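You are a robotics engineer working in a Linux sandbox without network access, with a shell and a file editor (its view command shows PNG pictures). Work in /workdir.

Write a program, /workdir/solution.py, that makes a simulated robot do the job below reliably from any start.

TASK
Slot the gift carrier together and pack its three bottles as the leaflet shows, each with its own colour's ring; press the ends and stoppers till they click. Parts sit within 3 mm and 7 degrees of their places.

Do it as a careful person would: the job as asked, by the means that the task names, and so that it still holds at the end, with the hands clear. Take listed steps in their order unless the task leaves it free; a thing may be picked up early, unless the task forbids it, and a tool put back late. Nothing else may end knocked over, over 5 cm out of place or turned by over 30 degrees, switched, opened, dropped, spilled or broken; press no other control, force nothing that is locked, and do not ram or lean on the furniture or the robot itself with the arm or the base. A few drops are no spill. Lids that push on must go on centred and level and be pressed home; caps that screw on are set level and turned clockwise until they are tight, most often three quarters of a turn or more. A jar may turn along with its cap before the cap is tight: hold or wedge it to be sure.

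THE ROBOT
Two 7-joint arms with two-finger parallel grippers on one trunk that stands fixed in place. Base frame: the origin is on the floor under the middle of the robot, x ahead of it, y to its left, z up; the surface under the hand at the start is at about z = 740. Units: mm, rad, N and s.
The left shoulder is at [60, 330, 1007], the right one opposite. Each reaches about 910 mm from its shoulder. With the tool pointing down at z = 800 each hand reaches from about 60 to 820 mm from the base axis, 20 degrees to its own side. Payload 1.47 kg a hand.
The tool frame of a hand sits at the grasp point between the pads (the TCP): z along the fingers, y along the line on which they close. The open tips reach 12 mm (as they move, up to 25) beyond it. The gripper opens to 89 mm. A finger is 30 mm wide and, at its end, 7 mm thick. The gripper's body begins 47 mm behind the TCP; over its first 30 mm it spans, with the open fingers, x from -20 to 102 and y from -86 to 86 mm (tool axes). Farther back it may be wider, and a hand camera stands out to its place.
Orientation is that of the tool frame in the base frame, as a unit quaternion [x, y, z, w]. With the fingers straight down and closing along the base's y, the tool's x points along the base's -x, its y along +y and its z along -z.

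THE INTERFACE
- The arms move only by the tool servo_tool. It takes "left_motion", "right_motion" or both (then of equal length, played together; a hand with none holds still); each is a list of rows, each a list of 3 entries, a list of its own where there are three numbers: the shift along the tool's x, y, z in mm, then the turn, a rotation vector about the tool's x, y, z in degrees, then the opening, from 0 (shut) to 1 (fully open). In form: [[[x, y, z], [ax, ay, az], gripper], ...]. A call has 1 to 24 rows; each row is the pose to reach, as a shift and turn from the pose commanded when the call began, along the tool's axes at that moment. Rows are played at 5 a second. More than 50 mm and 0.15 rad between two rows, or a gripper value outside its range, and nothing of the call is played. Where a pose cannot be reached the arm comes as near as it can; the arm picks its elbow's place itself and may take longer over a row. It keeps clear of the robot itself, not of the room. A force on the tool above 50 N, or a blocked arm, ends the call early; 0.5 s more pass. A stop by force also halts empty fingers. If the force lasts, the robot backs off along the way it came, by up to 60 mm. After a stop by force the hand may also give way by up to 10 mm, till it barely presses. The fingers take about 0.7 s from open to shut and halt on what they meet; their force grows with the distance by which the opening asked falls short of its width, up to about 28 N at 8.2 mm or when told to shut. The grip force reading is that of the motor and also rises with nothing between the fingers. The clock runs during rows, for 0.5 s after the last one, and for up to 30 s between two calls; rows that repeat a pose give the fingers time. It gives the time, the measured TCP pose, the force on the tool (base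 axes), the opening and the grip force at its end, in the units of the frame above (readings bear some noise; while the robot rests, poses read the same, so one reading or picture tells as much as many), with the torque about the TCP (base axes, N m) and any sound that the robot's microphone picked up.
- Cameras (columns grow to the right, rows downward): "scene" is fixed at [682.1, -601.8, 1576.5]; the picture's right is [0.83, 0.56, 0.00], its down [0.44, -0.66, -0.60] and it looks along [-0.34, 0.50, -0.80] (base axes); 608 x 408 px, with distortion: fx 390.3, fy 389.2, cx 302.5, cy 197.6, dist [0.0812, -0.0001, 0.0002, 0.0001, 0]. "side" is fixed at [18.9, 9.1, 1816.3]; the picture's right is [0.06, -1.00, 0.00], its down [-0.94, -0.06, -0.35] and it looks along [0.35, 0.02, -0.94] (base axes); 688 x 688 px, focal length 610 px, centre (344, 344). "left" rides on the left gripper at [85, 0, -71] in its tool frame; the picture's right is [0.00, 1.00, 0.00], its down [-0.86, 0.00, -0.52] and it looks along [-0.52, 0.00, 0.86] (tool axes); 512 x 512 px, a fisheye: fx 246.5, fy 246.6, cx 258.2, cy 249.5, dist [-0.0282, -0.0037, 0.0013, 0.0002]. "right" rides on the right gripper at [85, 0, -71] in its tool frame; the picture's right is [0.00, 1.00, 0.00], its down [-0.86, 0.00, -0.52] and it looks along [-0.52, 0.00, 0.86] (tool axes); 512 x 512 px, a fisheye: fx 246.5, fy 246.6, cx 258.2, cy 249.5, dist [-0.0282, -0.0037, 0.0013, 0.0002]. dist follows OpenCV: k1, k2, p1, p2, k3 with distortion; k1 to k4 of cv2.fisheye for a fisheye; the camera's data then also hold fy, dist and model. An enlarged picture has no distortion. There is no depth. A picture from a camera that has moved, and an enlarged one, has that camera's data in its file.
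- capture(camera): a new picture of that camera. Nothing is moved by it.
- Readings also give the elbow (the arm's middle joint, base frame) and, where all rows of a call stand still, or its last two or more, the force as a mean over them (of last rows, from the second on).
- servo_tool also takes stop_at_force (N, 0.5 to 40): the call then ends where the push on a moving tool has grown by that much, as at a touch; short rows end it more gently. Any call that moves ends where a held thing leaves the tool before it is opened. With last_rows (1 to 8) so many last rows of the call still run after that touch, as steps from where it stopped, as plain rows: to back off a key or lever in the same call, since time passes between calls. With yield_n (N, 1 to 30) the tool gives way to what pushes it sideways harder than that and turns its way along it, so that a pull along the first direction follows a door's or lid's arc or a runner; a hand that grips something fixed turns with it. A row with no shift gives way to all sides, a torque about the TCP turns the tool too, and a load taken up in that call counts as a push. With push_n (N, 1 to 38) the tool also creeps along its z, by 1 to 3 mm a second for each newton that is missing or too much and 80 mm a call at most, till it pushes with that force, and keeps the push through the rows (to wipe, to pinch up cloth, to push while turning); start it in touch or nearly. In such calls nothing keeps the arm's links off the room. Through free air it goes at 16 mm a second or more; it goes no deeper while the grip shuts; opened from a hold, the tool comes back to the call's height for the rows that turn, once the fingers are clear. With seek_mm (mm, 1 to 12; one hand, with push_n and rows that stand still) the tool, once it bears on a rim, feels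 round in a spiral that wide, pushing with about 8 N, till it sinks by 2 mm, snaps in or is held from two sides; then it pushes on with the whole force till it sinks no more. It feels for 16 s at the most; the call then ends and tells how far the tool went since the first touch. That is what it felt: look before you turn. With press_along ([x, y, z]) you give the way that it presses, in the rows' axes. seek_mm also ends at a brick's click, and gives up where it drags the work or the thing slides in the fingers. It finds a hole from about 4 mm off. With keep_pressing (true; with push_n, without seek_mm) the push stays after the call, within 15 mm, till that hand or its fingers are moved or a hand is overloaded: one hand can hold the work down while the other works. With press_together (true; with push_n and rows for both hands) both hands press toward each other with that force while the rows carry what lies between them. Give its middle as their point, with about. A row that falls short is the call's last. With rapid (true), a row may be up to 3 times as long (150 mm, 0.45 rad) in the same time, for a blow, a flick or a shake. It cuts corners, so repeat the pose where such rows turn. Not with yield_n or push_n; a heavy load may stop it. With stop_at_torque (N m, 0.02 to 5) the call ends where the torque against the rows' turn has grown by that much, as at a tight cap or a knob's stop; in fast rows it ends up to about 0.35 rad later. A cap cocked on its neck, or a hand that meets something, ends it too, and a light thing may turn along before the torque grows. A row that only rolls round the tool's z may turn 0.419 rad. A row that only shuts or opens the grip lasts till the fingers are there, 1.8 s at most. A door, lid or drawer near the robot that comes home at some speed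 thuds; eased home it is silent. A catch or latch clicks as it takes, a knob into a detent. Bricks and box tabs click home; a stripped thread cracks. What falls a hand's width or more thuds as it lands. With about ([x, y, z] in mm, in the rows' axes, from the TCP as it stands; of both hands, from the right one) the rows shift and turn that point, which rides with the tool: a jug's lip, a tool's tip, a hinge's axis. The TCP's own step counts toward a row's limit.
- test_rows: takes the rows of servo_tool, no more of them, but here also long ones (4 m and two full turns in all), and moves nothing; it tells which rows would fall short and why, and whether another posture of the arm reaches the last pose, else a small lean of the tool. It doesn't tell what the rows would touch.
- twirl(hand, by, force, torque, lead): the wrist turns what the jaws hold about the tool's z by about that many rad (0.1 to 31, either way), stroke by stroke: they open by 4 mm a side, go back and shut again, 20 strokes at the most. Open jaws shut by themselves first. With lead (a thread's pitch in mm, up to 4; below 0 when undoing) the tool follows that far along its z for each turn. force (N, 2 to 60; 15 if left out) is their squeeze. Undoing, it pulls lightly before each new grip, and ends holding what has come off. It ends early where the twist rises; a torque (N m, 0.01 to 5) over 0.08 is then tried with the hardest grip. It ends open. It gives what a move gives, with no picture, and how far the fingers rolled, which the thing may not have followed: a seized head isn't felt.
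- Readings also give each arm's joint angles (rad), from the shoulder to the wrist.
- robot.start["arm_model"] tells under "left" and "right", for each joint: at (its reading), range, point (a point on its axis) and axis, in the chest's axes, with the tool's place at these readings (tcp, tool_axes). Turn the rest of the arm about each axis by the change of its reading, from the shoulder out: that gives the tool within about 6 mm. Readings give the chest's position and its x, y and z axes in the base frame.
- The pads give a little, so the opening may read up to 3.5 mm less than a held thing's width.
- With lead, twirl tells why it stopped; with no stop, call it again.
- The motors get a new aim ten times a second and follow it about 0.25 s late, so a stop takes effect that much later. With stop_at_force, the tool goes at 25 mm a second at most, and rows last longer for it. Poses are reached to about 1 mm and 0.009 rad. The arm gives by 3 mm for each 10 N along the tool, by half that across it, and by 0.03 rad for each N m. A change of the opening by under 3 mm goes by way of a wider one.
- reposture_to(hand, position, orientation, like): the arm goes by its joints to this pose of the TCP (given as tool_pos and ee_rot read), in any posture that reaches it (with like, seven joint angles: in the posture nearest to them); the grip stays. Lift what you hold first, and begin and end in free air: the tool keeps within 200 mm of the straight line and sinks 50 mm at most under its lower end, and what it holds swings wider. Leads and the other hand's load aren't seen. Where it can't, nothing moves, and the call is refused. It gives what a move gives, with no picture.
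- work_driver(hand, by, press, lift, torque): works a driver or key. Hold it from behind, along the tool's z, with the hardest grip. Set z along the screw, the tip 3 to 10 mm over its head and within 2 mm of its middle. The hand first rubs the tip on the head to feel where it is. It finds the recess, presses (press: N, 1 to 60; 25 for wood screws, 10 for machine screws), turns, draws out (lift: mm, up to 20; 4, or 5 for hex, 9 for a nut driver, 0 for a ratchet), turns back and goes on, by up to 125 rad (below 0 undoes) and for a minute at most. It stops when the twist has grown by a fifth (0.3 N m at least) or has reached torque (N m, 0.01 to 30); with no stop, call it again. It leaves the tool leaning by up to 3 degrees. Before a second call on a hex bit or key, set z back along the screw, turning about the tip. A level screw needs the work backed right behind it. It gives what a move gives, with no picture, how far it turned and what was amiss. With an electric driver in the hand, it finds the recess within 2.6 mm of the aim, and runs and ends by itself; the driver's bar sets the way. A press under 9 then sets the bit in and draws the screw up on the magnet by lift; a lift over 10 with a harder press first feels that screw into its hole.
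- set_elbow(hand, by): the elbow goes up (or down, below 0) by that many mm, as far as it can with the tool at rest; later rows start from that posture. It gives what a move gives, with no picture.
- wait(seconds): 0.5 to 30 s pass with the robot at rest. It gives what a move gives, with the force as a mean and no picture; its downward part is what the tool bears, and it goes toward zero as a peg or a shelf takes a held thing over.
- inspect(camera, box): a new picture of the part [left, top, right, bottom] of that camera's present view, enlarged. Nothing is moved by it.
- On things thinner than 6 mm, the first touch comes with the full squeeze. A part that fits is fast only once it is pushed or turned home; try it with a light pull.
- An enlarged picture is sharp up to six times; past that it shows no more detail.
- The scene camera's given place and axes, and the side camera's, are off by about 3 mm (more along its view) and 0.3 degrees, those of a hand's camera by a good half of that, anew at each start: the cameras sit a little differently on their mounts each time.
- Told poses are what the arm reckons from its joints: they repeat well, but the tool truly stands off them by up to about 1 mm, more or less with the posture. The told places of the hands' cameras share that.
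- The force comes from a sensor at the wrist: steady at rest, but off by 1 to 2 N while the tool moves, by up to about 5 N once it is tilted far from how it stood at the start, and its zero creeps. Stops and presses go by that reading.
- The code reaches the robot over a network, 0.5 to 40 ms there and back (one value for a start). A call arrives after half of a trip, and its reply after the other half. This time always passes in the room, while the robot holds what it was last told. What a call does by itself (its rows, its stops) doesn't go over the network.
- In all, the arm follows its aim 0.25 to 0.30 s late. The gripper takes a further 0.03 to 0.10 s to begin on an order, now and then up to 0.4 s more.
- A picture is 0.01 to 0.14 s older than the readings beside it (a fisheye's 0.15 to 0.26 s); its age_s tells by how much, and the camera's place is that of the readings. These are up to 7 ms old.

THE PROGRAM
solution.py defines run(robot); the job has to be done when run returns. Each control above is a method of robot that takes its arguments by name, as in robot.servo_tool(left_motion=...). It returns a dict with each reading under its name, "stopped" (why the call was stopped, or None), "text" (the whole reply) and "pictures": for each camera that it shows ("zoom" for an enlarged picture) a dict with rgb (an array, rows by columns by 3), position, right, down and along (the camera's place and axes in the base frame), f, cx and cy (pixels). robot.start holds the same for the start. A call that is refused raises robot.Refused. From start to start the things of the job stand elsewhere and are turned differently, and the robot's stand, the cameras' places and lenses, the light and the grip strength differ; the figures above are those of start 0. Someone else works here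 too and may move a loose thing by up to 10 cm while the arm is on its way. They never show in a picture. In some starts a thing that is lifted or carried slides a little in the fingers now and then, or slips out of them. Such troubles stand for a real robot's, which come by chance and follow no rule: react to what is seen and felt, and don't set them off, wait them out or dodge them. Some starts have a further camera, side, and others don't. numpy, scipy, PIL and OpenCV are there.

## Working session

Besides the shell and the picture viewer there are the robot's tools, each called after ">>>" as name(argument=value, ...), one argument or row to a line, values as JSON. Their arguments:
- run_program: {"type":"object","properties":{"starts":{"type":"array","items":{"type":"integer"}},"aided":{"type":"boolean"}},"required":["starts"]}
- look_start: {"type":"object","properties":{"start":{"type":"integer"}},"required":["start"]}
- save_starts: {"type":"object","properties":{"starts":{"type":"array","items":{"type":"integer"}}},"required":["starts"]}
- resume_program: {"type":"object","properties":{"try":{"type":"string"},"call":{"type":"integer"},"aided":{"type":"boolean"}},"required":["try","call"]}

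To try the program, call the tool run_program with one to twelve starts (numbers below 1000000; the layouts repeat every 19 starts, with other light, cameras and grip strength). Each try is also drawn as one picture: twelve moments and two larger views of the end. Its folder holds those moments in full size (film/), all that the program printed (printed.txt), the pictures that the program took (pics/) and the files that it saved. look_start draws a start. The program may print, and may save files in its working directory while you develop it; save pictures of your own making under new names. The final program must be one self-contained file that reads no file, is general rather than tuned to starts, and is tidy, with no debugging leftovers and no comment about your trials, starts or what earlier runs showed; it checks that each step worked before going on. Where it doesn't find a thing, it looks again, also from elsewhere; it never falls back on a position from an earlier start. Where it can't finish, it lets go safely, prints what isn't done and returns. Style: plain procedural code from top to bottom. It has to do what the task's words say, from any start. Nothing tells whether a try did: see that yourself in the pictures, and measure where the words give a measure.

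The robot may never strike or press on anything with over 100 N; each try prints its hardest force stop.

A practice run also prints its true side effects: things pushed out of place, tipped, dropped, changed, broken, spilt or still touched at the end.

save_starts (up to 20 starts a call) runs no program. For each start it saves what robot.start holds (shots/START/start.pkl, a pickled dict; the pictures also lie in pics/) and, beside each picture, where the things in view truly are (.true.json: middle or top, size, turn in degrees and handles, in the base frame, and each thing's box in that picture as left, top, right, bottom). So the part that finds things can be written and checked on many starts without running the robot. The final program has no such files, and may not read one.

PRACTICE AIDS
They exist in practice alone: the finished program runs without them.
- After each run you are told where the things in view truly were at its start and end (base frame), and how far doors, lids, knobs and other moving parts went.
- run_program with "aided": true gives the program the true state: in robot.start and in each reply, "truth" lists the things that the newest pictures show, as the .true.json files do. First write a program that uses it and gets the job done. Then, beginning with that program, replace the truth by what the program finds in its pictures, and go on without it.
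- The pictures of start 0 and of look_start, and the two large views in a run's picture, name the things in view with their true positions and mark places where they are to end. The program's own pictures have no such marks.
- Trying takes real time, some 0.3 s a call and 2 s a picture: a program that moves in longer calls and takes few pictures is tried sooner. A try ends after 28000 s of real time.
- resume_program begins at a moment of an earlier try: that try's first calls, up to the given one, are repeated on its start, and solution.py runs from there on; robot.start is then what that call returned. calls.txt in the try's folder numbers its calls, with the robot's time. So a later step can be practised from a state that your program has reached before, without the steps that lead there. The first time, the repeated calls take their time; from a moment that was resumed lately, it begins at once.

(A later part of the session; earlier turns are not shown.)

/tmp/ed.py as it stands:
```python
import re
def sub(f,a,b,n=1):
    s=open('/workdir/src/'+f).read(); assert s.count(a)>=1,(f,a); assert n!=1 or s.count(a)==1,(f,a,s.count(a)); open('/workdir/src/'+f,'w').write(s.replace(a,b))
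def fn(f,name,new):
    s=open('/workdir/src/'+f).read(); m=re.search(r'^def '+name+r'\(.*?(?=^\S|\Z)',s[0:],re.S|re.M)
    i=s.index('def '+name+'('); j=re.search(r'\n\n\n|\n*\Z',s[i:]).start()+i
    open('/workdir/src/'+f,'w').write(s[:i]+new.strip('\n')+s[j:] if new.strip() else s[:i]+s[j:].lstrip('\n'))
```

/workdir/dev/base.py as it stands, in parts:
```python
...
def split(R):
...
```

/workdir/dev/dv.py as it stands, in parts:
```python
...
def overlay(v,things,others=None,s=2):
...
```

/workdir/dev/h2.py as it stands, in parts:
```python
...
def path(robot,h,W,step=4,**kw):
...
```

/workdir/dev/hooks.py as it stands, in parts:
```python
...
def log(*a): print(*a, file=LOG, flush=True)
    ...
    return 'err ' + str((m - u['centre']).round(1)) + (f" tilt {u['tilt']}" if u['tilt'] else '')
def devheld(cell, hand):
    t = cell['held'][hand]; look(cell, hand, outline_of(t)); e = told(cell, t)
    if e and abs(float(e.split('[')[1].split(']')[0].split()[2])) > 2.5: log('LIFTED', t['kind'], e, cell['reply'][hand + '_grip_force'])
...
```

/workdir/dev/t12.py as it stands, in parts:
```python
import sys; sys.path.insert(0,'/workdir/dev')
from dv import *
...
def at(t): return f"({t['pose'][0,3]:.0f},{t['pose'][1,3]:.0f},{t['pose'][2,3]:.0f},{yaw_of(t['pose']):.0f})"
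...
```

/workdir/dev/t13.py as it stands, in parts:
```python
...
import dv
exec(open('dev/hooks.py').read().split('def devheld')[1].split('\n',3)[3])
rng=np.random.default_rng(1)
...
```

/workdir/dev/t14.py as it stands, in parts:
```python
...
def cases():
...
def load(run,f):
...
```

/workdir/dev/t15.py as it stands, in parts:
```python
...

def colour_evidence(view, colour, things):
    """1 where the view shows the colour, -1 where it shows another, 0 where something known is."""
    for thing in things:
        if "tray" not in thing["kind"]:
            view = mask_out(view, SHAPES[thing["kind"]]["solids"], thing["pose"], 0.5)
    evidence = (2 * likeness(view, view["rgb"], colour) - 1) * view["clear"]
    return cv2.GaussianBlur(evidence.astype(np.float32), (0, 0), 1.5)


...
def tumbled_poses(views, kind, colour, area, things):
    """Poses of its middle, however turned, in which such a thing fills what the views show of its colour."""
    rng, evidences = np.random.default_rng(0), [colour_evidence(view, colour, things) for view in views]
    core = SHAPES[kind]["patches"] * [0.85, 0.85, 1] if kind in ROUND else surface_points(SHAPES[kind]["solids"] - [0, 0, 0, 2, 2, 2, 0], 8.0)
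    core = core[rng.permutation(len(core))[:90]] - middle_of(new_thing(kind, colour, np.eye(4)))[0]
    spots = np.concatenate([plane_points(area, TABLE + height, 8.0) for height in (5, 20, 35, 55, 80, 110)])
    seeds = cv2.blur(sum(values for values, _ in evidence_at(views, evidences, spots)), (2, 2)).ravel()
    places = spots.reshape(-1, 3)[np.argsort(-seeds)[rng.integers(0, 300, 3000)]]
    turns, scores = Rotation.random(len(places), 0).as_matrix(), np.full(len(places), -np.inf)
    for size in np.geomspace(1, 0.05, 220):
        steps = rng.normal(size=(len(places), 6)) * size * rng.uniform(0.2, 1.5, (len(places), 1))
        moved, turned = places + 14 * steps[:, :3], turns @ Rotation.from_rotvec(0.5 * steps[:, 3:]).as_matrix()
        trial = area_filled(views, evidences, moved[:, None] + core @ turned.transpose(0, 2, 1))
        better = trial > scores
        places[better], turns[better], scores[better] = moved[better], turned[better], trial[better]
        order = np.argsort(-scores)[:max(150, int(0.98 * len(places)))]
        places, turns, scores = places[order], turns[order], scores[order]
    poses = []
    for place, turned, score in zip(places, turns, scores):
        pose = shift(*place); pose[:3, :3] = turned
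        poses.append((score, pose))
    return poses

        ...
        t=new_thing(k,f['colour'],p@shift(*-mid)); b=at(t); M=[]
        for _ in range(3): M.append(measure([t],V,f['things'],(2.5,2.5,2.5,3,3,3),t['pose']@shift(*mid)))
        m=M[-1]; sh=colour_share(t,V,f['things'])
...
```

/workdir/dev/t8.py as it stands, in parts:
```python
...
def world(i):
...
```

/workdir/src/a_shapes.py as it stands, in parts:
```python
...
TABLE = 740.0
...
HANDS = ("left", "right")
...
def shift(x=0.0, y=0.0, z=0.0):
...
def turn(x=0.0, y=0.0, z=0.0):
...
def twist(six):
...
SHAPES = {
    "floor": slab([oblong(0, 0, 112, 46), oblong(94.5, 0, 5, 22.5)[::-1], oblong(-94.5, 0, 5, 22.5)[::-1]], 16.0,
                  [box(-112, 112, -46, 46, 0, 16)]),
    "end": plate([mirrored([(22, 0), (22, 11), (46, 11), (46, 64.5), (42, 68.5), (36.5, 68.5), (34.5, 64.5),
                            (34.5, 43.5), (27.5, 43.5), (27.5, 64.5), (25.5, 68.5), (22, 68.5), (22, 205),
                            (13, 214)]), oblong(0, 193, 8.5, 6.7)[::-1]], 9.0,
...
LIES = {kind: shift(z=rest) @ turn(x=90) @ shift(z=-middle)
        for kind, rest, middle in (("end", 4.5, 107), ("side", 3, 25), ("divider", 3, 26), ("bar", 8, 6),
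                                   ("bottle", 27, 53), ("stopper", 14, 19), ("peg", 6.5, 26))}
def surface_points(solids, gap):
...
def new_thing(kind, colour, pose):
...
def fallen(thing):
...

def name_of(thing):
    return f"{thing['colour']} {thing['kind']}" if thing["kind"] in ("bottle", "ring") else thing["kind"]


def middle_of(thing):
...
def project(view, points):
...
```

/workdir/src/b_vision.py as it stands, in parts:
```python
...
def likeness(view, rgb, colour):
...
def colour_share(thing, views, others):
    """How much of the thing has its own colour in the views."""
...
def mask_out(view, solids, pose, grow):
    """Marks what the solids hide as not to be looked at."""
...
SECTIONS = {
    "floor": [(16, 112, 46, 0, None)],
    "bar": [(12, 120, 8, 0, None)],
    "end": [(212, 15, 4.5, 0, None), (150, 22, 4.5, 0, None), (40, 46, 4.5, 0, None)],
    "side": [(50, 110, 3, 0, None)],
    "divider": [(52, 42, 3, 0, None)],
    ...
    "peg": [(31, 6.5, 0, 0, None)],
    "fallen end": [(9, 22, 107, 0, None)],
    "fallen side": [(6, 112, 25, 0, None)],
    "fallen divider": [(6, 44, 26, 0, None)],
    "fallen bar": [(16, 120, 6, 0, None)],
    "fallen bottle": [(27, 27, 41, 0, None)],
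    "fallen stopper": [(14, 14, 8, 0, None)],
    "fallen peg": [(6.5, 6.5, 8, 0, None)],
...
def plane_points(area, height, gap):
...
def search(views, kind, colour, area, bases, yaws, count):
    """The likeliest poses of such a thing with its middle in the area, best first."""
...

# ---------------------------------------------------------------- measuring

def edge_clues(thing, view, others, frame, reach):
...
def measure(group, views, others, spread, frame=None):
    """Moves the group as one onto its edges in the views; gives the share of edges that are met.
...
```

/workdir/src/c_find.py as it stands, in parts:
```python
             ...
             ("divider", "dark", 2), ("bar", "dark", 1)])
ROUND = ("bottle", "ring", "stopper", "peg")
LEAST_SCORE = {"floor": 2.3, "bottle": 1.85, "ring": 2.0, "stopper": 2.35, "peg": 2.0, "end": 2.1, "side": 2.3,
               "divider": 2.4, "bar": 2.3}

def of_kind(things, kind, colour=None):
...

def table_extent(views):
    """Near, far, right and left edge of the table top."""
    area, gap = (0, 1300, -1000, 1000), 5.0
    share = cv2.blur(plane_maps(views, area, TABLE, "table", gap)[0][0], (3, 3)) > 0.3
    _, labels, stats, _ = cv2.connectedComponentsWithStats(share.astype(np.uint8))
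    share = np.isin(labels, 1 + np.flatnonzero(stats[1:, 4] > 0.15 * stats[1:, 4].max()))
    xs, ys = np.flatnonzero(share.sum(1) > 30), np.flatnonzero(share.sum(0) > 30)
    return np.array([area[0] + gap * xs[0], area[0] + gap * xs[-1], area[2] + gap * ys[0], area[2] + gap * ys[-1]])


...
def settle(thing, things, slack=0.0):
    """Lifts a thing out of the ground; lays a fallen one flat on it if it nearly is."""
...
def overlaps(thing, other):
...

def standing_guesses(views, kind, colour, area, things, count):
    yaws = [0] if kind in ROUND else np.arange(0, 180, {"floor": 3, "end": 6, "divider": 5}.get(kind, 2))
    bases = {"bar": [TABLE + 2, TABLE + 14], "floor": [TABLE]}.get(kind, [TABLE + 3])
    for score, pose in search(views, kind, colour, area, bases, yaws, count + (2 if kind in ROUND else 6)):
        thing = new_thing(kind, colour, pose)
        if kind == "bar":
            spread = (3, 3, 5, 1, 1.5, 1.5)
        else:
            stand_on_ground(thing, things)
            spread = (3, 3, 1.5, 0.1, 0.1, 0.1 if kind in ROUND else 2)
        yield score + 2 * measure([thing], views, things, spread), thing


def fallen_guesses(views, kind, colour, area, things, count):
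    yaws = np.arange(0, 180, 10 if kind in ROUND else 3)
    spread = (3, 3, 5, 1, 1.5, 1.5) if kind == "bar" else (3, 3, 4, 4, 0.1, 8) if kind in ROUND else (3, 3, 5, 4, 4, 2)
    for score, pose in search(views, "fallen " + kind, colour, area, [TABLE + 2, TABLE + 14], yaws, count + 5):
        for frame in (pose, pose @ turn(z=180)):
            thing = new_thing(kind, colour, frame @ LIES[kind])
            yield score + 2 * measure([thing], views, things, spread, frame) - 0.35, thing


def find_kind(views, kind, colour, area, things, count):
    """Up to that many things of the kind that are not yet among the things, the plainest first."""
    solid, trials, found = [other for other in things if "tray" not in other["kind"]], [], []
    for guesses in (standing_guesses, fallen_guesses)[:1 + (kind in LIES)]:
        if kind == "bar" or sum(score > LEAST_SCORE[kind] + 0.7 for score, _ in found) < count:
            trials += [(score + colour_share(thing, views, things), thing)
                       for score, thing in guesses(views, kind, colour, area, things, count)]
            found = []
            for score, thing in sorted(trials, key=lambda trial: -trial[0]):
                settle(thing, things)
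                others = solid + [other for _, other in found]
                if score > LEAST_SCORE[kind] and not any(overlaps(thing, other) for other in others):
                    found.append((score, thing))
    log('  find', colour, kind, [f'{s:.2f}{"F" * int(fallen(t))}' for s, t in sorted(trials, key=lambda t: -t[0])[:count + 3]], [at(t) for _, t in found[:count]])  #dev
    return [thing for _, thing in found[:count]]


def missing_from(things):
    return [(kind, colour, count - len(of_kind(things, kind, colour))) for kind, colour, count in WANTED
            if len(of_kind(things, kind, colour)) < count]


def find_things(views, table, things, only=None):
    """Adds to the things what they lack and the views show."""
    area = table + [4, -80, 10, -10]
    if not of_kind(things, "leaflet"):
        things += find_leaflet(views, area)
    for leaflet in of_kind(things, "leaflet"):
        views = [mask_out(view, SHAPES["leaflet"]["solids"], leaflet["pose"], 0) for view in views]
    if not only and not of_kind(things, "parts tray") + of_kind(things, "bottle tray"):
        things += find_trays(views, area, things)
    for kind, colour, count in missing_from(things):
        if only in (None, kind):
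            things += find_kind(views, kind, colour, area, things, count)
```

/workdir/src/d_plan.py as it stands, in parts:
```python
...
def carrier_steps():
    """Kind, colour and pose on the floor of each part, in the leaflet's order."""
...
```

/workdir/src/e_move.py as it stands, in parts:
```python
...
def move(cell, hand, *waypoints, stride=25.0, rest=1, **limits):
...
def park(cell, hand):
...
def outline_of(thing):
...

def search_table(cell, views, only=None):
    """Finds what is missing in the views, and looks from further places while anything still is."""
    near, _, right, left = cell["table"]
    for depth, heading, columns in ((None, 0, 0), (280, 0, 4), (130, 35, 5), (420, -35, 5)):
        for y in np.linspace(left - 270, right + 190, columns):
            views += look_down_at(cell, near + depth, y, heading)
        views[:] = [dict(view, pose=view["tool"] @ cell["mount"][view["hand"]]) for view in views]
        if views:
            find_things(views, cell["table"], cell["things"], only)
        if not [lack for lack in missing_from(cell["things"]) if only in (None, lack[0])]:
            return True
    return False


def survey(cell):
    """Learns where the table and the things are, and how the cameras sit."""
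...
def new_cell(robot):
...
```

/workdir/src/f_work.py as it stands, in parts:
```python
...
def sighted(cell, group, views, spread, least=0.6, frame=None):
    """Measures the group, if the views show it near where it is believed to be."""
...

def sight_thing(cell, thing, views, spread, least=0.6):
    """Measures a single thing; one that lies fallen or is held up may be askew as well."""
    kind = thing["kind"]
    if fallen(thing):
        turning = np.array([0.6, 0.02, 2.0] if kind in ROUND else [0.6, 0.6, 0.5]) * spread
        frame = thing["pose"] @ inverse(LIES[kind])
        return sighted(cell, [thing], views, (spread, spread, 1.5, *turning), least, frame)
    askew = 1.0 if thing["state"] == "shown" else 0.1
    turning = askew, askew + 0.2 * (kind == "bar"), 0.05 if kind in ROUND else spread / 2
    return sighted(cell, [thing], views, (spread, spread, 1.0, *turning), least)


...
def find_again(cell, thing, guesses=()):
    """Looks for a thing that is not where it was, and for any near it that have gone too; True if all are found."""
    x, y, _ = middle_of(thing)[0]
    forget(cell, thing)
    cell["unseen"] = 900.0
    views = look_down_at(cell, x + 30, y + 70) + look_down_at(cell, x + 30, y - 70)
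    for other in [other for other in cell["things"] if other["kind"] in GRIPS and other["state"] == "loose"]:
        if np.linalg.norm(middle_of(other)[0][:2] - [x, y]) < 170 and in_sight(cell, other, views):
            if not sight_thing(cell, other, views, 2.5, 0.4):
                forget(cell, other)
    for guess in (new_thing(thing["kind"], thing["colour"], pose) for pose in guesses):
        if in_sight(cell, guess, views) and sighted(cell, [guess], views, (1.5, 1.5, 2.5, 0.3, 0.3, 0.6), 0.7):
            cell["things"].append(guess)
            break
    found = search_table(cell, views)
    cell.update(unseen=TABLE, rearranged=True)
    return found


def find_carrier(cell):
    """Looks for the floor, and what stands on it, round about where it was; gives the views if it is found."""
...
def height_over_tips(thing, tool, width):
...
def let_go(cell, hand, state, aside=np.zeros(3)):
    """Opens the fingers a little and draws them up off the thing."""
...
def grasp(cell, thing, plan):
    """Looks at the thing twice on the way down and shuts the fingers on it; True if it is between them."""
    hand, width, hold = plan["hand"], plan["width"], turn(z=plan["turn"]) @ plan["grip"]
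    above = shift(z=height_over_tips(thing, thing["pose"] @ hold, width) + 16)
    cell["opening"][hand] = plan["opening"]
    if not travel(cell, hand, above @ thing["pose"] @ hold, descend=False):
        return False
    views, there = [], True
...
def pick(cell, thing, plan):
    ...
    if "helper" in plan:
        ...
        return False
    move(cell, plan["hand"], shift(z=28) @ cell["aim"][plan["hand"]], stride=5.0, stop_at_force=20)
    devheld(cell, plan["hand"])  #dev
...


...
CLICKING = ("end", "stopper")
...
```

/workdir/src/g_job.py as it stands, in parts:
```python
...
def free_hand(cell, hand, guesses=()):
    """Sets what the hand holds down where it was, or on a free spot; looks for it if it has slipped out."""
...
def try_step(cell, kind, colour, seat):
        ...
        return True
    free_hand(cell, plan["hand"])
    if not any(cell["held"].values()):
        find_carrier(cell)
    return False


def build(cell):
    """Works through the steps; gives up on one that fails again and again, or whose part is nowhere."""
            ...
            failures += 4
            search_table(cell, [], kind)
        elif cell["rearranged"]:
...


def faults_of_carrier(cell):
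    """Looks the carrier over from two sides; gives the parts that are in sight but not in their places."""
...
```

View /workdir/v/a.png

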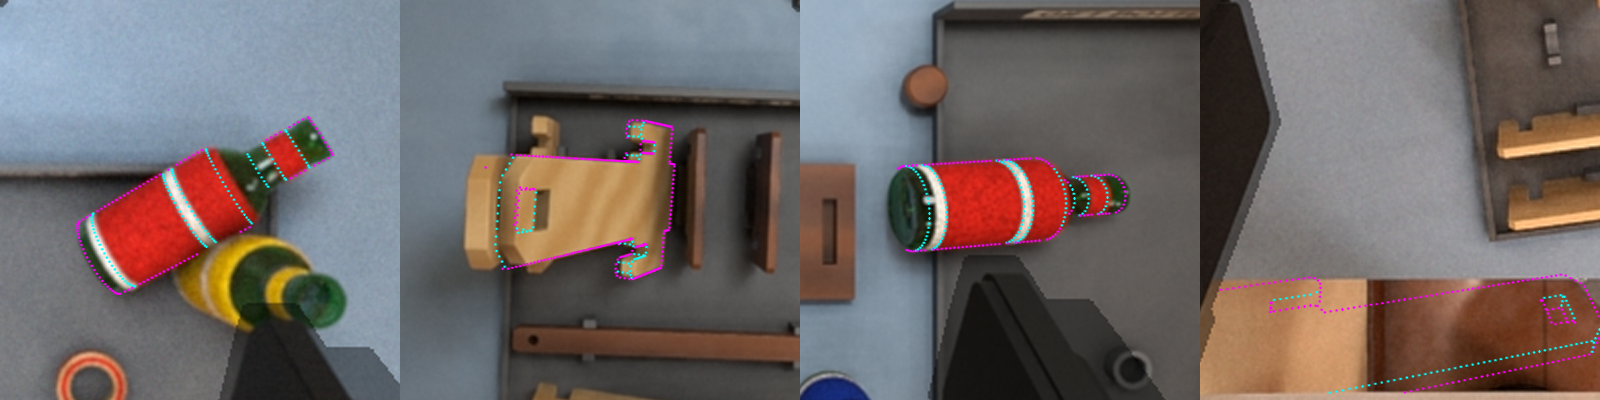

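```bash
cd /workdir && python3 - <<'EOF'
s=open('dev/t15.py').read()
s=s.replace('def colour_evidence(view, colour, things):','def colour_evidence(view, colour, area, things):').replace('colour_evidence(view, colour, things) for','colour_evidence(view, colour, area, things) for')
s=s.replace('''    evidence = (2 * likeness(view, view["rgb"], colour) - 1) * view["clear"]
''','''    pixels = np.indices(view["clear"].shape)[::-1].transpose(1, 2, 0)
    rays = np.dstack([(pixels - view["centre"]) / view["focal"], np.ones(view["clear"].shape)]) @ view["pose"][:3, :3].T
    ground = view["pose"][:2, 3] + rays[..., :2] / rays[..., 2:] * (TABLE - view["pose"][2, 3])
    over_table = ((ground > area[0::2]) & (ground < area[1::2])).all(2)
    evidence = (likeness(view, view["rgb"], colour) * (1 + over_table) - 1) * view["clear"]
''')
s=s.replace("for _ in range(3): M.append(measure([t],V,f['things'],(2.5,2.5,2.5,3,3,3),t['pose']@shift(*mid)))","for w in (5,5,2.5,1.5): M.append(measure([t],V,f['things'],np.array((.6,.6,1.3,.8,.8,.6))*w,shift(*middle_of(t)[0])))")
open('dev/t15.py','w').write(s)
EOF
python3 dev/t15.py 48:3 49:1 49:7 50:0 49:2 50:1 49:0 48:0 49:5 48:1
```

```text
48:3 bottle 2.4s [([570.0, -296.0, 799.0], 58.0, 66)]
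   0 512 [ 569. -291.  823.] z[ 0.53 -0.84  0.03] y[-0.07 -0.08 -0.99] -> [0.34 0.33 0.33 0.33] 0.85 [ 570. -291.  812.] z[ 0.51 -0.85  0.09] y[-0.03 -0.13 -0.99]
   1 508 [ 569. -289.  810.] z[ 0.49 -0.84  0.25] y[-0.83 -0.35  0.44] -> [0.51 0.53 0.53 0.53] 0.93 [ 572. -297.  798.] z[ 0.5  -0.77  0.4 ] y[-0.84 -0.32  0.44]
   6 498 [ 572. -293.  806.] z[ 0.48 -0.86  0.14] y[-0.1  -0.21 -0.97] -> [0.52 0.53 0.53 0.54] 0.93 [ 572. -297.  798.] z[ 0.5  -0.77  0.4 ] y[ 0.03 -0.44 -0.9 ]
   4.0s
49:1 end 2.4s [([524.0, 443.0, 853.0], -92.0, 1), ([521.0, 399.0, 847.0], -94.0, 20)]
   0 806 [521. 405. 871.] z[0.01 0.41 0.91] y[-0.2  -0.89  0.41] -> [0.56 0.59 0.64 0.64] 0.82 [522. 403. 860.] z[0.02 0.36 0.93] y[-0.08 -0.93  0.37]
   1 805 [517. 422. 850.] z[-0.02  0.6   0.8 ] y[-0.2  -0.79  0.58] -> [0.43 0.45 0.48 0.49] 0.78 [522. 408. 851.] z[0.03 0.45 0.89] y[-0.01 -0.89  0.45]
   4 794 [519. 408. 855.] z[-0.01  0.44  0.9 ] y[-0.19 -0.88  0.43] -> [0.58 0.81 0.82 0.82] 0.97 [522. 400. 847.] z[0.03 0.35 0.94] y[-0.06 -0.94  0.35]
   4.4s
49:7 bottle 2.5s [([465.0, -146.0, 773.0], -18.0, 97)]
   0 422 [ 465. -148.  778.] z[ 0.08 -1.    0.01] y[ 0.19  0.   -0.98] -> [0.45 0.45 0.46 0.46] 0.81 [ 465. -151.  774.] z[ 0.06 -1.    0.06] y[ 0.19 -0.04 -0.98]
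   1 416 [ 464. -151.  772.] z[ 0.09 -1.    0.  ] y[ 0.24  0.02 -0.97] -> [0.59 0.59 0.59 0.59] 0.98 [ 465. -146.  773.] z[ 0.05 -0.98 -0.18] y[ 0.23  0.18 -0.95]
   2 414 [ 466. -148.  783.] z[ 0.06 -1.   -0.07] y[ 0.13  0.08 -0.99] -> [0.58 0.59 0.59 0.59] 0.98 [ 465. -146.  773.] z[ 0.05 -0.98 -0.18] y[ 0.12  0.18 -0.98]
   4.2s
50:0 end 2.4s [([545.0, 248.0, 852.0], -90.0, 8), ([565.0, 270.0, 853.0], -83.0, 1)]
   0 306 [531. 249. 868.] z[-0.2   0.19  0.96] y[-0.02 -0.98  0.19] -> [0.32 0.34 0.35 0.34] 0.69 [534. 247. 871.] z[-0.21  0.13  0.97] y[ 0.05 -0.99  0.15]
   1 293 [534. 247. 891.] z[-0.17  0.17  0.97] y[-0.1  -0.98  0.15] -> [0.27 0.29 0.3  0.3 ] 0.74 [534. 252. 893.] z[-0.12  0.13  0.98] y[ 0.01 -0.99  0.13]
   2 279 [544. 251. 866.] z[-0.02  0.2   0.98] y[ 0.   -0.98  0.2 ] -> [0.63 0.63 0.69 0.67] 0.89 [545. 248. 866.] z[0.   0.13 0.99] y[ 0.01 -0.99  0.13]
   3 276 [543. 247. 867.] z[-0.03  0.15  0.99] y[ 0.01 -0.99  0.15] -> [0.68 0.84 0.84 0.84] 0.97 [545. 246. 852.] z[0.   0.13 0.99] y[ 0.   -0.99  0.13]
   4.0s
49:2 end 6.5s [([524.0, 443.0, 853.0], -92.0, 1), ([521.0, 399.0, 847.0], -94.0, 20)]
   0 1539 [523. 405. 862.] z[0.05 0.42 0.91] y[-0.2  -0.89  0.42] -> [0.57 0.6  0.64 0.64] 0.84 [522. 403. 859.] z[0.02 0.37 0.93] y[-0.07 -0.93  0.37]
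   1 1539 [522. 407. 855.] z[0.04 0.44 0.9 ] y[-0.16 -0.88  0.44] -> [0.69 0.68 0.68 0.68] 0.91 [522. 402. 852.] z[0.02 0.37 0.93] y[-0.06 -0.93  0.37]
   9.8s
50:1 end 6.1s [([545.0, 248.0, 852.0], -90.0, 8), ([565.0, 270.0, 853.0], -83.0, 1)]
   0 497 [545. 253. 853.] z[-0.    0.2   0.98] y[ 0.   -0.98  0.2 ] -> [0.53 0.57 0.57 0.57] 0.92 [545. 248. 852.] z[-0.01  0.19  0.98] y[ 0.01 -0.98  0.19]
   1 497 [549. 254. 859.] z[0.06 0.22 0.97] y[-0.01 -0.98  0.22] -> [0.45 0.58 0.57 0.57] 0.92 [545. 248. 852.] z[-0.01  0.19  0.98] y[ 0.01 -0.98  0.19]
   4 474 [544. 246. 858.] z[-0.03  0.12  0.99] y[ 0.04 -0.99  0.12] -> [0.81 0.8  0.8  0.8 ] 0.98 [545. 246. 852.] z[0.   0.13 0.99] y[ 0.   -0.99  0.13]
   8.9s
49:0 side 2.2s [([322.0, 348.0, 771.0], -92.0, 0), ([374.0, 338.0, 783.0], -99.0, 0)]
   0 162 [373. 341. 779.] z[-0.11  0.02  0.99] y[ 0.98 -0.16  0.12] -> [0.85 0.84 0.84 0.85] 1.00 [374. 339. 778.] z[-0.01 -0.01  1.  ] y[ 0.99 -0.16  0.  ]
   1 154 [372. 340. 763.] z[-0.17  0.03  0.99] y[ 0.97 -0.16  0.17] -> [0.83 0.85 0.84 0.85] 1.00 [374. 339. 778.] z[-0.01 -0.01  1.  ] y[ 0.99 -0.16  0.  ]
   2 153 [371. 334. 766.] z[-0.17  0.01  0.99] y[ 0.97 -0.16  0.17] -> [0.61 0.84 0.84 0.85] 1.00 [374. 339. 778.] z[-0.01 -0.01  1.  ] y[ 0.99 -0.16  0.  ]
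   4 152 [373. 342. 776.] z[-0.33  0.17 -0.93] y[-0.93  0.13  0.36] -> [0.47 0.83 0.84 0.85] 0.98 [371. 339. 780.] z[-0.11  0.03 -0.99] y[-0.98  0.16  0.11]
   4.0s
48:0 peg 2.3s [([607.0, 247.0, 746.0], -51.0, 90), ([253.0, 350.0, 757.0], 28.0, 0)]
   0 5 [599. 241. 742.] z[ 0.21 -0.    0.98] y[ 0.68 -0.72 -0.15] -> [0.4  0.44 0.44 0.45] 0.88 [597. 241. 740.] z[ 0.28 -0.01  0.96] y[ 0.66 -0.72 -0.2 ]
   1 5 [604. 245. 742.] z[-0.27 -0.33  0.9 ] y[ 0.96 -0.1   0.25] -> [0.54 0.55 0.57 0.56] 0.86 [603. 246. 739.] z[-0.32 -0.43  0.84] y[ 0.95 -0.13  0.3 ]
   2.7s
49:5 peg 2.2s [([707.0, 307.0, 757.0], 105.0, 0), ([386.0, 181.0, 746.0], 6.0, 90)]
   0 9 [399. 166. 744.] z[-0.84  0.52  0.17] y[-0.51 -0.85  0.11] -> [0.33 0.36 0.39 0.39] 0.38 [392. 166. 738.] z[-0.82  0.53  0.21] y[-0.52 -0.85  0.11]
   1 9 [399. 165. 747.] z[-0.84  0.55  0.05] y[ 0.06 -0.    1.  ] -> [0.33 0.36 0.37 0.37] 0.44 [392. 166. 740.] z[-0.84  0.54  0.1 ] y[ 0.1  -0.03  0.99]
   2 9 [400. 172. 751.] z[-0.94  0.06 -0.33] y[ 0.29  0.61 -0.74] -> [0.43 0.47 0.46 0.46] 0.45 [395. 173. 746.] z[-0.97  0.13 -0.2 ] y[ 0.24  0.62 -0.75]
   3 9 [400. 169. 751.] z[-0.94  0.27 -0.19] y[0.23 0.94 0.24] -> [0.45 0.52 0.51 0.48] 0.38 [395. 172. 747.] z[-0.98  0.19 -0.1 ] y[0.17 0.96 0.22]
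   4 9 [401. 171. 750.] z[-0.98  0.07 -0.18] y[-0.08  0.69  0.72] -> [0.45 0.52 0.5  0.5 ] 0.37 [395. 173. 747.] z[-0.99  0.11 -0.1 ] y[0.   0.68 0.73]
   5 9 [400. 169. 744.] z[-0.87  0.3   0.38] y[-0.46 -0.77 -0.44] -> [0.47 0.56 0.54 0.55] 0.30 [395. 172. 744.] z[-0.97  0.16  0.19] y[-0.24 -0.82 -0.53]
   3.3s
48:1 stopper 2.3s []
   0 9 [ 408. -142.  814.] z[-0.29  0.82  0.49] y[0.95 0.21 0.21] -> [0.42 0.44 0.47 0.47] 0.31 [ 405. -140.  819.] z[-0.46  0.74  0.49] y[0.88 0.33 0.34]
   1 9 [ 406. -143.  811.] z[-0.19  0.87  0.45] y[0.98 0.15 0.12] -> [0.37 0.35 0.4  0.41] 0.30 [ 402. -140.  824.] z[-0.08  0.88  0.46] y[1.   0.07 0.05]
   2 9 [ 395. -134.  778.] z[0.05 0.39 0.92] y[-0.81 -0.52  0.26] -> [0.49 0.47 0.48 0.48] 0.70 [ 395. -129.  777.] z[0.02 0.26 0.96] y[-0.82 -0.55  0.16]
   3 9 [ 395. -133.  774.] z[-0.43  0.8   0.41] y[0.9  0.39 0.2 ] -> [0.6  0.61 0.6  0.58] 0.88 [ 394. -129.  769.] z[-0.46  0.8   0.38] y[0.89 0.41 0.21]
   4 8 [ 390. -129.  758.] z[-0.38  0.82  0.42] y[0.91 0.26 0.33] -> [0.62 0.62 0.63 0.62] 0.92 [ 390. -127.  758.] z[-0.46  0.8   0.38] y[0.87 0.32 0.38]
   3.1s
```

```bash
cd /workdir && cat > /tmp/e.py <<'EOF'
import sys; sys.path.insert(0,'/workdir/dev')
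from ed import *
sub('b_vision.py','''    "fallen end": [(9, 22, 107, 0, None)],
    "fallen side": [(6, 112, 25, 0, None)],
    "fallen divider": [(6, 44, 26, 0, None)],
''','')
sub('b_vision.py','''    "fallen bottle": [(27, 27, 41, 0, None)],
''','')
sub('b_vision.py','''# ---------------------------------------------------------------- measuring
''','''def colour_evidence(view, colour, area, things):
    """1 where the view shows the colour over the table, -1 where it shows another, else 0."""
    for thing in things:
        view = mask_out(view, SHAPES[thing["kind"]]["solids"], thing["pose"], 0.5)
    pixels = np.indices(view["clear"].shape)[::-1].transpose(1, 2, 0)
    rays = np.dstack([(pixels - view["centre"]) / view["focal"], np.ones(pixels.shape[:2])]) @ view["pose"][:3, :3].T
    ground = view["pose"][:2, 3] + rays[..., :2] / rays[..., 2:] * (TABLE - view["pose"][2, 3])
    over_table = ((ground > area[0::2]) & (ground < area[1::2])).all(2)
    evidence = (likeness(view, view["rgb"], colour) * (1 + over_table) - 1) * view["clear"]
    return cv2.GaussianBlur(evidence.astype(np.float32), (0, 0), 1.5)


def evidence_at(views, evidences, points):
    for view, evidence in zip(views, evidences):
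        pixels = np.clip(project(view, points.reshape(-1, 3)), -99, 599).reshape(len(points), -1, 2).astype(np.float32)
        yield np.where(points[..., 2] > TABLE, cv2.remap(evidence, pixels, None, cv2.INTER_LINEAR), -1), pixels


def search_any_way(views, cloud, colour, area, things):
    """Places and turns at which a cloud of points best fills what the views show of the colour, best first."""
    rng, evidences = np.random.default_rng(0), [colour_evidence(view, colour, area, things) for view in views]
    cloud = cloud[rng.permutation(len(cloud))[:90]]
    spots = np.concatenate([plane_points(area, TABLE + height, 8.0) for height in (5, 20, 35, 55, 80, 110)])
    seeds = cv2.blur(sum(values for values, _ in evidence_at(views, evidences, spots)), (2, 2)).ravel()
    places = spots.reshape(-1, 3)[np.argsort(-seeds)[rng.integers(0, 300, 3000)]]
    turns, scores = Rotation.random(len(places), 0).as_matrix(), np.full(len(places), -np.inf)
    for size in np.geomspace(1, 0.05, 200):
        steps = rng.normal(size=(len(places), 6)) * size * rng.uniform(0.2, 1.5, (len(places), 1))
        moved, turned = places + 14 * steps[:, :3], turns @ Rotation.from_rotvec(0.5 * steps[:, 3:]).as_matrix()
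        filled = np.zeros(len(places))
        for values, pixels in evidence_at(views, evidences, moved[:, None] + cloud @ turned.transpose(0, 2, 1)):
            u, v = (pixels - pixels.mean(1, keepdims=True)).T
            filled += (values.mean(1) - 0.2) * np.sqrt(np.abs(u.var(0) * v.var(0) - (u * v).mean(0) ** 2))
        better = filled > scores
        places[better], turns[better], scores[better] = moved[better], turned[better], filled[better]
        order = np.argsort(-scores)[:max(150, int(0.98 * len(places)))]
        places, turns, scores = places[order], turns[order], scores[order]
    return [twist(six) for six in np.c_[places, Rotation.from_matrix(turns).as_rotvec(degrees=True)]]


# ---------------------------------------------------------------- measuring
''')
fn('c_find.py','fallen_guesses','''
def fallen_guesses(views, kind, colour, area, things, count):
    yaws = np.arange(0, 180, 10 if kind in ROUND else 3)
    spread = (3, 3, 4, 4, 0.1, 8) if kind in ROUND else (3, 3, 5, 1, 1.5, 1.5)
    for score, pose in search(views, "fallen " + kind, colour, area, [TABLE + 2, TABLE + 14], yaws, count + 5):
        for frame in (pose, pose @ turn(z=180)):
            thing = new_thing(kind, colour, frame @ LIES[kind])
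            yield score + 2 * measure([thing], views, things, spread, frame) - 0.35, thing


def tumbled_fit(views, kind, colour, things, pose):
    """Measures such a thing from the pose; a fallen one comes back with its y axis up."""
    thing = new_thing(kind, colour, pose)
    for size in (5.0, 4.0, 2.0):
        met = measure([thing], views, things, size * ASKEW, shift(*middle_of(thing)[0]))
    if fallen(thing):
        spin = -np.degrees(np.arctan2(*thing["pose"][2, :2]))
        thing["pose"] = thing["pose"] @ turn(z=spin if kind in ROUND else 180 * round(spin / 180))
    return 2 * met + colour_share(thing, views, things), thing


def tumbled_guesses(views, kind, colour, area, things, _count):
    shape, centre, rng = SHAPES[kind], middle_of(new_thing(kind, colour, np.eye(4)))[0], np.random.default_rng(0)
    cloud = shape["patches"] * [0.85, 0.85, 1] if kind in ROUND else surface_points(shape["solids"] - [0, 0, 0, 2, 2, 2, 0], 8.0)
    starts = []
    for pose in search_any_way(views, cloud - centre, colour, area, [thing for thing in things if "tray" not in thing["kind"]]):
        if len(starts) < 8 and all(np.abs((pose - other)[:3, 2:] * [40, 1]).sum() > 10 for other in starts):
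            starts.append(pose)
    fits = [tumbled_fit(views, kind, colour, things, pose @ shift(*-centre)) for pose in starts]
    for hop in range(18):
        pose = max(fits, key=lambda fit: fit[0])[1]["pose"] @ shift(*centre)
        if hop in (4, 5, 6):
            pose = pose @ turn(x=90 * (hop - 3) if kind == "bar" else 180 * (hop == 5))
        else:
            pose = shift(z=rng.normal() * 9) @ pose @ turn(*rng.normal(size=3) * 4)
        fits.append(tumbled_fit(views, kind, colour, things, pose @ shift(*-centre)))
    score, thing = max(fits, key=lambda fit: fit[0])
    if kind == "bar" and thing["pose"][2, 2] < -0.7:
        thing["pose"] = thing["pose"] @ shift(z=12) @ turn(x=180)
    yield score + 0.5 - colour_share(thing, views, things), thing
''')
fn('c_find.py','find_kind','''
def find_kind(views, kind, colour, area, things, count, lost):
    """Up to that many things of the kind that are not yet among the things, the plainest first."""
    ways = [standing_guesses] + [fallen_guesses] * ("fallen " + kind in SECTIONS)
    ways += [tumbled_guesses] * (lost and kind in ("end", "side", "divider", "bar", "bottle"))
    trials = sorted(((score + colour_share(thing, views, things), thing) for guesses in ways
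                     for score, thing in guesses(views, kind, colour, area, things, count)), key=lambda trial: -trial[0])
    found = []
    for score, thing in trials:
        settle(thing, things)
        others = [other for other in things + found if "tray" not in other["kind"]]
        if len(found) < count and score > LEAST_SCORE[kind] and not any(overlaps(thing, other) for other in others):
            found.append(thing)
    log('  find', colour, kind, [f'{s:.2f}{"F" * int(fallen(t))}' for s, t in trials[:count + 3]], [at(t) for t in found])  #dev
    return found
''')
sub('c_find.py','def find_things(views, table, things, only=None):\n    """Adds to the things what they lack and the views show."""','def find_things(views, table, things, only=None, lost=False):\n    """Adds to the things what they lack and the views show; lost ones may lie any way."""')
sub('c_find.py','things += find_kind(views, kind, colour, area, things, count)','things += find_kind(views, kind, colour, area, things, count, lost)')
sub('c_find.py','''ROUND = ("bottle", "ring", "stopper", "peg")
''','''ROUND = ("bottle", "ring", "stopper", "peg")
ASKEW = np.array([0.6, 0.6, 1.3, 0.8, 0.8, 0.6])
''')
EOF
python3 /tmp/e.py; cat dev/t12.py
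```

```text
import sys; sys.path.insert(0,'/workdir/dev')
from dv import *
import dv
def at(t): return f"({t['pose'][0,3]:.0f},{t['pose'][1,3]:.0f},{t['pose'][2,3]:.0f},{yaw_of(t['pose']):.0f})"
dv.at=at
def lg(*a): print('  ',*a,flush=True)
for st in map(int,sys.argv[1:]):
    V=survey(st); F=survey(st,False); T=tthings(truth(st%19)); t0=time.time()
    tb=table_extent(F); W=[]; dv.log=lambda *a: lg(*a) if 'bar' in a or 'F' in str(a[3]) else None; find_things(V,tb,W)
    print(st,f'{time.time()-t0:.0f}s',missing_from(W),[round(t['pose'][2,2]) for t in of_kind(W,'bar')],[round(t['pose'][2,2]) for t in of_kind(T,'bar')],flush=True)
    if os.environ.get('PL'):
      dv.log=lg
      for k in ('end','side','divider'):
        t=of_kind(W,k)[0]; W2=[u for u in W if u is not t]; t0=time.time(); print(at(t)); find_things(V[:4],tb,W2); print(round(time.time()-t0))
```

```bash
cd /workdir && cat > /tmp/e.py <<'EOF'
import sys; sys.path.insert(0,'/workdir/dev')
from ed import *
sub('c_find.py','yield score + 2 * measure([thing], views, things, spread), thing','yield score + plainness(thing, views, things, spread), thing')
sub('c_find.py','yield score + 2 * measure([thing], views, things, spread, frame) - 0.35, thing','yield score + plainness(thing, views, things, spread, frame) - 0.35, thing')
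sub('c_find.py','def standing_guesses(','''def plainness(thing, views, things, spread, frame=None):
    return 2 * measure([thing], views, things, spread, frame) + colour_share(thing, views, things)


def standing_guesses(''')
sub('c_find.py','met = measure([thing], views, things, size * ASKEW, shift(*middle_of(thing)[0]))','score = plainness(thing, views, things, size * ASKEW, shift(*middle_of(thing)[0]))')
sub('c_find.py','return 2 * met + colour_share(thing, views, things), thing','return score + 0.5, thing')
fn('c_find.py','tumbled_guesses','''
def tumbled_guesses(views, kind, colour, area, things):
    shape, centre, rng = SHAPES[kind], middle_of(new_thing(kind, colour, np.eye(4)))[0], np.random.default_rng(0)
    cloud = surface_points(shape["solids"] - [0, 0, 0, 2, 2, 2, 0], 8.0)
    cloud = (shape["patches"] * [0.85, 0.85, 1] if kind in ROUND else cloud) - centre
    starts = []
    for pose in search_any_way(views, cloud, colour, area, without_trays(things)):
        if len(starts) < 8 and all(np.abs((pose - other)[:3, 2:] * [40, 1]).sum() > 10 for other in starts):
            starts.append(pose)
    fits = [tumbled_fit(views, kind, colour, things, pose @ shift(*-centre)) for pose in starts]
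    for hop in range(18):
        pose = max(fits, key=lambda fit: fit[0])[1]["pose"] @ shift(*centre)
        if hop % 7 == 4:
            pose = pose @ turn(x=90 if kind == "bar" else 180)
        else:
            pose = shift(z=rng.normal() * 9) @ pose @ turn(*rng.normal(size=3) * 4)
        fits.append(tumbled_fit(views, kind, colour, things, pose @ shift(*-centre)))
    score, thing = max(fits, key=lambda fit: fit[0])
    if kind == "bar" and thing["pose"][2, 2] < -0.7:
        thing["pose"] = thing["pose"] @ shift(z=12) @ turn(x=180)
    yield score, thing
''')
fn('c_find.py','find_kind','''
def find_kind(views, kind, colour, area, things, count, lost):
    """Up to that many things of the kind that are not yet among the things, the plainest first."""
    trials, found = list(standing_guesses(views, kind, colour, area, things, count)), []
    if kind == "bar" or lost and kind in ("stopper", "peg"):
        trials += fallen_guesses(views, kind, colour, area, things, count)
    if lost and kind in ("end", "side", "divider", "bar", "bottle"):
        trials += tumbled_guesses(views, kind, colour, area, things)
    for score, thing in sorted(trials, key=lambda trial: -trial[0]):
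        settle(thing, things)
        if score > LEAST_SCORE[kind] and not any(overlaps(thing, other) for other in without_trays(things) + found):
            found.append(thing)
    log('  find', colour, kind, [f'{s:.2f}{"F" * int(fallen(t))}' for s, t in sorted(trials, key=lambda t: -t[0])[:count + 3]], [at(t) for t in found[:count]])  #dev
    return found[:count]
''')
sub('c_find.py','def table_extent(','''def without_trays(things):
    return [thing for thing in things if "tray" not in thing["kind"]]


def table_extent(''')
sub('a_shapes.py','def name_of(thing):','''def up_of(thing):
    return thing["pose"][:3, 1 if fallen(thing) else 2]


def name_of(thing):''')
sub('e_move.py','def search_table(cell, views, only=None):','def search_table(cell, views, only=None, lost=False):')
sub('e_move.py','find_things(views, cell["table"], cell["things"], only)','find_things(views, cell["table"], cell["things"], only, lost or columns > 0)')
sub('f_work.py','found = search_table(cell, views)','found = search_table(cell, views, lost=True)')
fn('f_work.py','sight_thing','''
def sight_thing(cell, thing, views, spread, least=0.6):
    """Measures a single thing; one that has fallen, leans or is held up may be askew as well."""
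    kind = thing["kind"]
    if fallen(thing) or thing["pose"][2, 2] < 0.998:
        rolling = 1 + 3 * (kind in ("peg", "stopper")) * np.eye(6)[5]
        return sighted(cell, [thing], views, spread * ASKEW * rolling, least - 0.15, shift(*middle_of(thing)[0]))
    askew = 1.0 if thing["state"] == "shown" else 0.1
    turning = askew, askew + 0.2 * (kind == "bar"), 0.05 if kind in ROUND else spread / 2
    return sighted(cell, [thing], views, (spread, spread, 1.0, *turning), least)
''')
sub('f_work.py','above = shift(z=height_over_tips(thing, thing["pose"] @ hold, width) + 16)','above = shift(*up_of(thing) * (height_over_tips(thing, thing["pose"] @ hold, width) + 16))')
sub('f_work.py','move(cell, plan["hand"], shift(z=28) @ cell["aim"][plan["hand"]], stride=5.0, stop_at_force=20)','move(cell, plan["hand"], shift(*28 * up_of(thing)) @ cell["aim"][plan["hand"]], stride=5.0, stop_at_force=20)')
sub('g_job.py','''    free_hand(cell, plan["hand"])
    if not any(cell["held"].values()):
        find_carrier(cell)
    return False
''','''    free_hand(cell, plan["hand"], [floor["pose"] @ turned])
    if not any(cell["held"].values()):
        find_carrier(cell)
    for other in of_kind(cell["things"], kind, colour):
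        offset = outline_of(other) - outline_of(dict(other, pose=floor["pose"] @ turned))
        if other["state"] == "loose" and kind not in CLICKING and np.abs(offset).max() < 2.5:
            other.update(state="set", seat=turned)
            return True
    return False
''')
sub('g_job.py','search_table(cell, [], kind)','search_table(cell, [], kind, lost=True)')
fn('g_job.py','run','''
def leave(cell):
    """Lowers whatever is still in a hand until it bears on something, lets go, and takes the hands away."""
    for hand in HANDS:
        if cell["held"][hand]:
            fall = outline_of(cell["held"][hand])[:, 2].min() - TABLE
            move(cell, hand, shift(z=-fall) @ cell["aim"][hand], stride=5.0, stop_at_force=3)
            let_go(cell, hand, "loose")
        park(cell, hand)


def run(robot):
    cell = new_cell(robot)
    try:
        survey(cell)
        for floor in of_kind(cell["things"], "floor"):
            floor["pose"] = floor["pose"] @ turn(z=180 * (floor["pose"][1, 0] < 0))
            build(cell)
        for part in [] if cell["steps"] else faults_of_carrier(cell):
            print("Not seen in its place:", name_of(part))
    except (robot.Refused, ValueError, IndexError) as trouble:
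        print("Cannot go on:", trouble)
        import traceback; log('EXC', traceback.format_exc())  #dev
    if cell["steps"]:
        print("Not done:", ", ".join(name_of({"kind": kind, "colour": colour}) for kind, colour, _ in cell["steps"]))
    leave(cell)
    log('END', time.time() - T0)  #dev
''')
EOF
python3 /tmp/e.py
cat > dev/t16.py <<'EOF'
import sys; sys.path.insert(0,'/workdir/dev')
from t14 import *
def at(t): return f"{middle_of(t)[0].round()} lean {np.degrees(np.arccos(t['pose'][2,2])):.0f} yup {t['pose'][2,1]:.2f}"
dv.at=at; dv.log=print
C={(r[:3]+':'+r.split('start')[1],i):(r,f) for r,i,f in cases()}; ims=[]
for a in sys.argv[1:]:
    s,i=a.rsplit(':',1); r,f=C[s,int(i)]; V=load(r,f); t0=time.time(); k=f['kind']
    T=find_kind(V,k,f['colour'],f['area'],f['things'],f['count'],True); print(a,f"{time.time()-t0:.1f}s",[(np.round(u['centre']).tolist(),u['tilt']) for u in f['truth']])
    for t in T:
        o=overlay(V[0],[t],f['things']); c=np.clip((project(V[0],middle_of(t)[0][None])[0]*2).astype(int),150,874); ims.append(o[c[1]-150:c[1]+150,c[0]-150:c[0]+150])
cv2.imwrite('v/a.png',np.hstack(ims)[:,:,::-1])
EOF
python3 dev/t16.py 027:48:3 027:49:1 027:49:7 027:50:0 027:49:0 027:50:6 027:48:0 027:48:1 027:49:6 &
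cat > dev/t11.py <<'EOF'
import sys; sys.path.insert(0,'/workdir/dev')
from t8 import *
import dv
exec(open('dev/hooks.py').read().split('def devheld')[1].split('\n',3)[3]); dv.brief=brief
def at(t): return t['pose'][:3,3].round()
def lg(*a):
    if not (a[0]=='STEP' and 'HELPER' not in a[4] and float(a[4].split('cost ')[1])<14): print('  ',*a,flush=True)
dv.log=lg; dv.at=at; dv.T0=time.time()
def pick(c,t,p): c['held'][p['hand']]=t; return True
def put_down(c,h,seat): t=c['held'][h]; t['pose']=seat; c['held'][h]=None; return True
def push(c,t,way): lg("PUSH",t['kind'],way); t['pose']=shift(*way)@t['pose']; return True
def bring(c,h,p,seat,gate): t=c['held'][h]; t.update(pose=p['seat'],state='set',seat=seat); c['held'][h]=None; return True
dv.pick=pick; dv.put_down=put_down; dv.push=push; dv.bring_and_fit=bring; dv.search_table=lambda *a,**k:0
for i in map(int,sys.argv[1:]):
    c=world(i); c.update(held=dict.fromkeys(HANDS),steps=carrier_steps(),rearranged=True,clearings=0); t0=time.time()
    build(c); print('layout',i,'left',len(c['steps']),round(time.time()-t0),flush=True)
EOF
python3 dev/t11.py $(seq 0 18) > /tmp/t11.txt 2>&1; wait; grep -v SNAG /tmp/t11.txt | cut -c1-210
```

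```text
  find red bottle ['2.52F', '2.39', '1.76', '1.52'] ['[ 572. -297.  800.] lean 66 yup 0.92']
027:48:3 7.5s [([570.0, -296.0, 799.0], 66)]
  find light end ['3.11', '1.36', '1.21', '1.17'] ['[522. 400. 848.] lean 20 yup -0.35']
027:49:1 10.1s [([524.0, 443.0, 853.0], 1), ([521.0, 399.0, 847.0], 20)]
  find red bottle ['2.67F', '1.97', '1.66', '0.37'] ['[ 465. -146.  776.] lean 100 yup 0.98']
027:49:7 7.2s [([465.0, -146.0, 773.0], 97)]
  find light end ['3.16', '2.09', '1.39', '1.20'] ['[545. 246. 853.] lean 8 yup 0.13']
027:50:0 9.2s [([545.0, 248.0, 852.0], 8), ([565.0, 270.0, 853.0], 1)]
  find light side ['3.58', '3.26', '1.73', '1.71'] ['[374. 340. 774.] lean 0 yup -0.00']
027:49:0 8.9s [([322.0, 348.0, 771.0], 0), ([374.0, 338.0, 783.0], 0)]
  find red bottle ['2.60', '2.14', '0.50F', '0.48'] ['[ 549. -415.  821.] lean 0 yup 0.00']
027:50:6 3.3s [([549.0, -415.0, 821.0], 0)]
  find green peg ['3.04F', '2.62F', '2.14', '1.40'] ['[608. 247. 746.] lean 90 yup 1.00']
027:48:0 1.0s [([607.0, 247.0, 746.0], 90), ([253.0, 350.0, 757.0], 0)]
  find dark stopper ['2.83', '2.61', '2.33', '2.26F'] []
027:48:1 1.0s []
  find dark stopper ['3.56', '3.29', '2.23F', '2.14F'] ['[512.  51. 751.] lean 0 yup 0.00']
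027:49:6 1.0s []
   ASIDE bar [365.  64. 756.] [588.69 -89.91 740.  ] left tilt 0 at [-90.   0.   2.] turn 180 open 32.0 drop 0.0 cost 6.0
layout 0 left 0 16
   ASIDE bar [504. 174. 756.] [ 476.9  -402.22  740.  ] right tilt 0 at [-90.   0.   2.] turn 0 open 32.0 drop 0.0 cost 6.3
layout 1 left 0 23
   STEP yellow ring [0. 0.] right tilt 38 at [ 8.  0. 11.] turn 90 open 54.0 drop 12.0 cost 19.2 54
layout 2 left 0 20
   ASIDE bar [575. 164. 756.] [ 532.35 -429.02  740.  ] right tilt 0 at [-90.   0.   2.] turn 180 open 32.0 drop 0.0 cost 6.7
   STEP green peg [-106.6    0. ] left tilt 38 at [ 8.  0. 32.] turn 150 open 29.0 drop 11.5 cost 16.2 88
layout 3 left 0 28
layout 4 left 0 13
layout 5 left 0 17
   STEP dark stopper [-62.4   0. ] right tilt 38 at [ 8.  0. 22.] turn 0 open 43.5 drop 0.0 cost 16.4 141
layout 6 left 0 25
   ASIDE bar [608.  77. 756.] [575.24 487.97 740.  ] left tilt 0 at [0. 0. 2.] turn 0 open 32.0 drop 0.0 cost 5.3
   ASIDE bottle [518. -14. 740.] [ 561.32 -255.98  746.  ] right tilt 0 at [  0.   0. 131.] turn 285 open 42.0 drop 0.0 cost 4.0
   PUSH floor [-55.   0.   0.]
layout 7 left 0 66
   STEP dark bar [0. 0.] right tilt 14 at [124.   0.   5.] turn 0 open 32.0 drop 0 cost 16.8 HELPER left tilt 0 at [-100.   -2.    6.] turn 0 open 20.0 drop None cost 8.1 shown [ 390.    0. 1025.] 226
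layout 8 left 0 18
   ASIDE bar [580. 413. 740.] [472.85  43.63 740.  ] left tilt 0 at [-45.   0.   2.] turn 0 open 32.0 drop 0.0 cost 4.3
layout 9 left 0 18
   STEP blue ring [-62.4   0. ] left tilt 27 at [9. 0. 9.] turn 240 open 62.0 drop 5.0 cost 16.8 257
layout 10 left 0 14
layout 11 left 0 16
layout 12 left 0 15
   PUSH bar [84.99  1.48  0.  ]
layout 13 left 0 14
layout 14 left 0 24
   STEP yellow ring [0. 0.] left tilt 27 at [9. 0. 9.] turn 0 open 62.0 drop 5.0 cost 14.1 339
layout 15 left 0 14
layout 16 left 0 10
   PUSH bar [115.   0.   0.]
layout 17 left 0 22
   ASIDE bar [561. 105. 756.] [ 523.55 -423.87  740.  ] right tilt 0 at [-45.   0.   2.] turn 180 open 32.0 drop 0.0 cost 6.1
   ASIDE ring [650. -26. 740.] [ 551.94 -225.61  746.  ] right tilt 27 at [9. 0. 9.] turn 345 open 62.0 drop 0.0 cost 10.7
   STEP dark stopper [-62.4   0. ] left tilt -14 at [-7.  0. 17.] turn 15 open 43.5 drop 0.0 cost 14.0 406
layout 18 left 0 33
```

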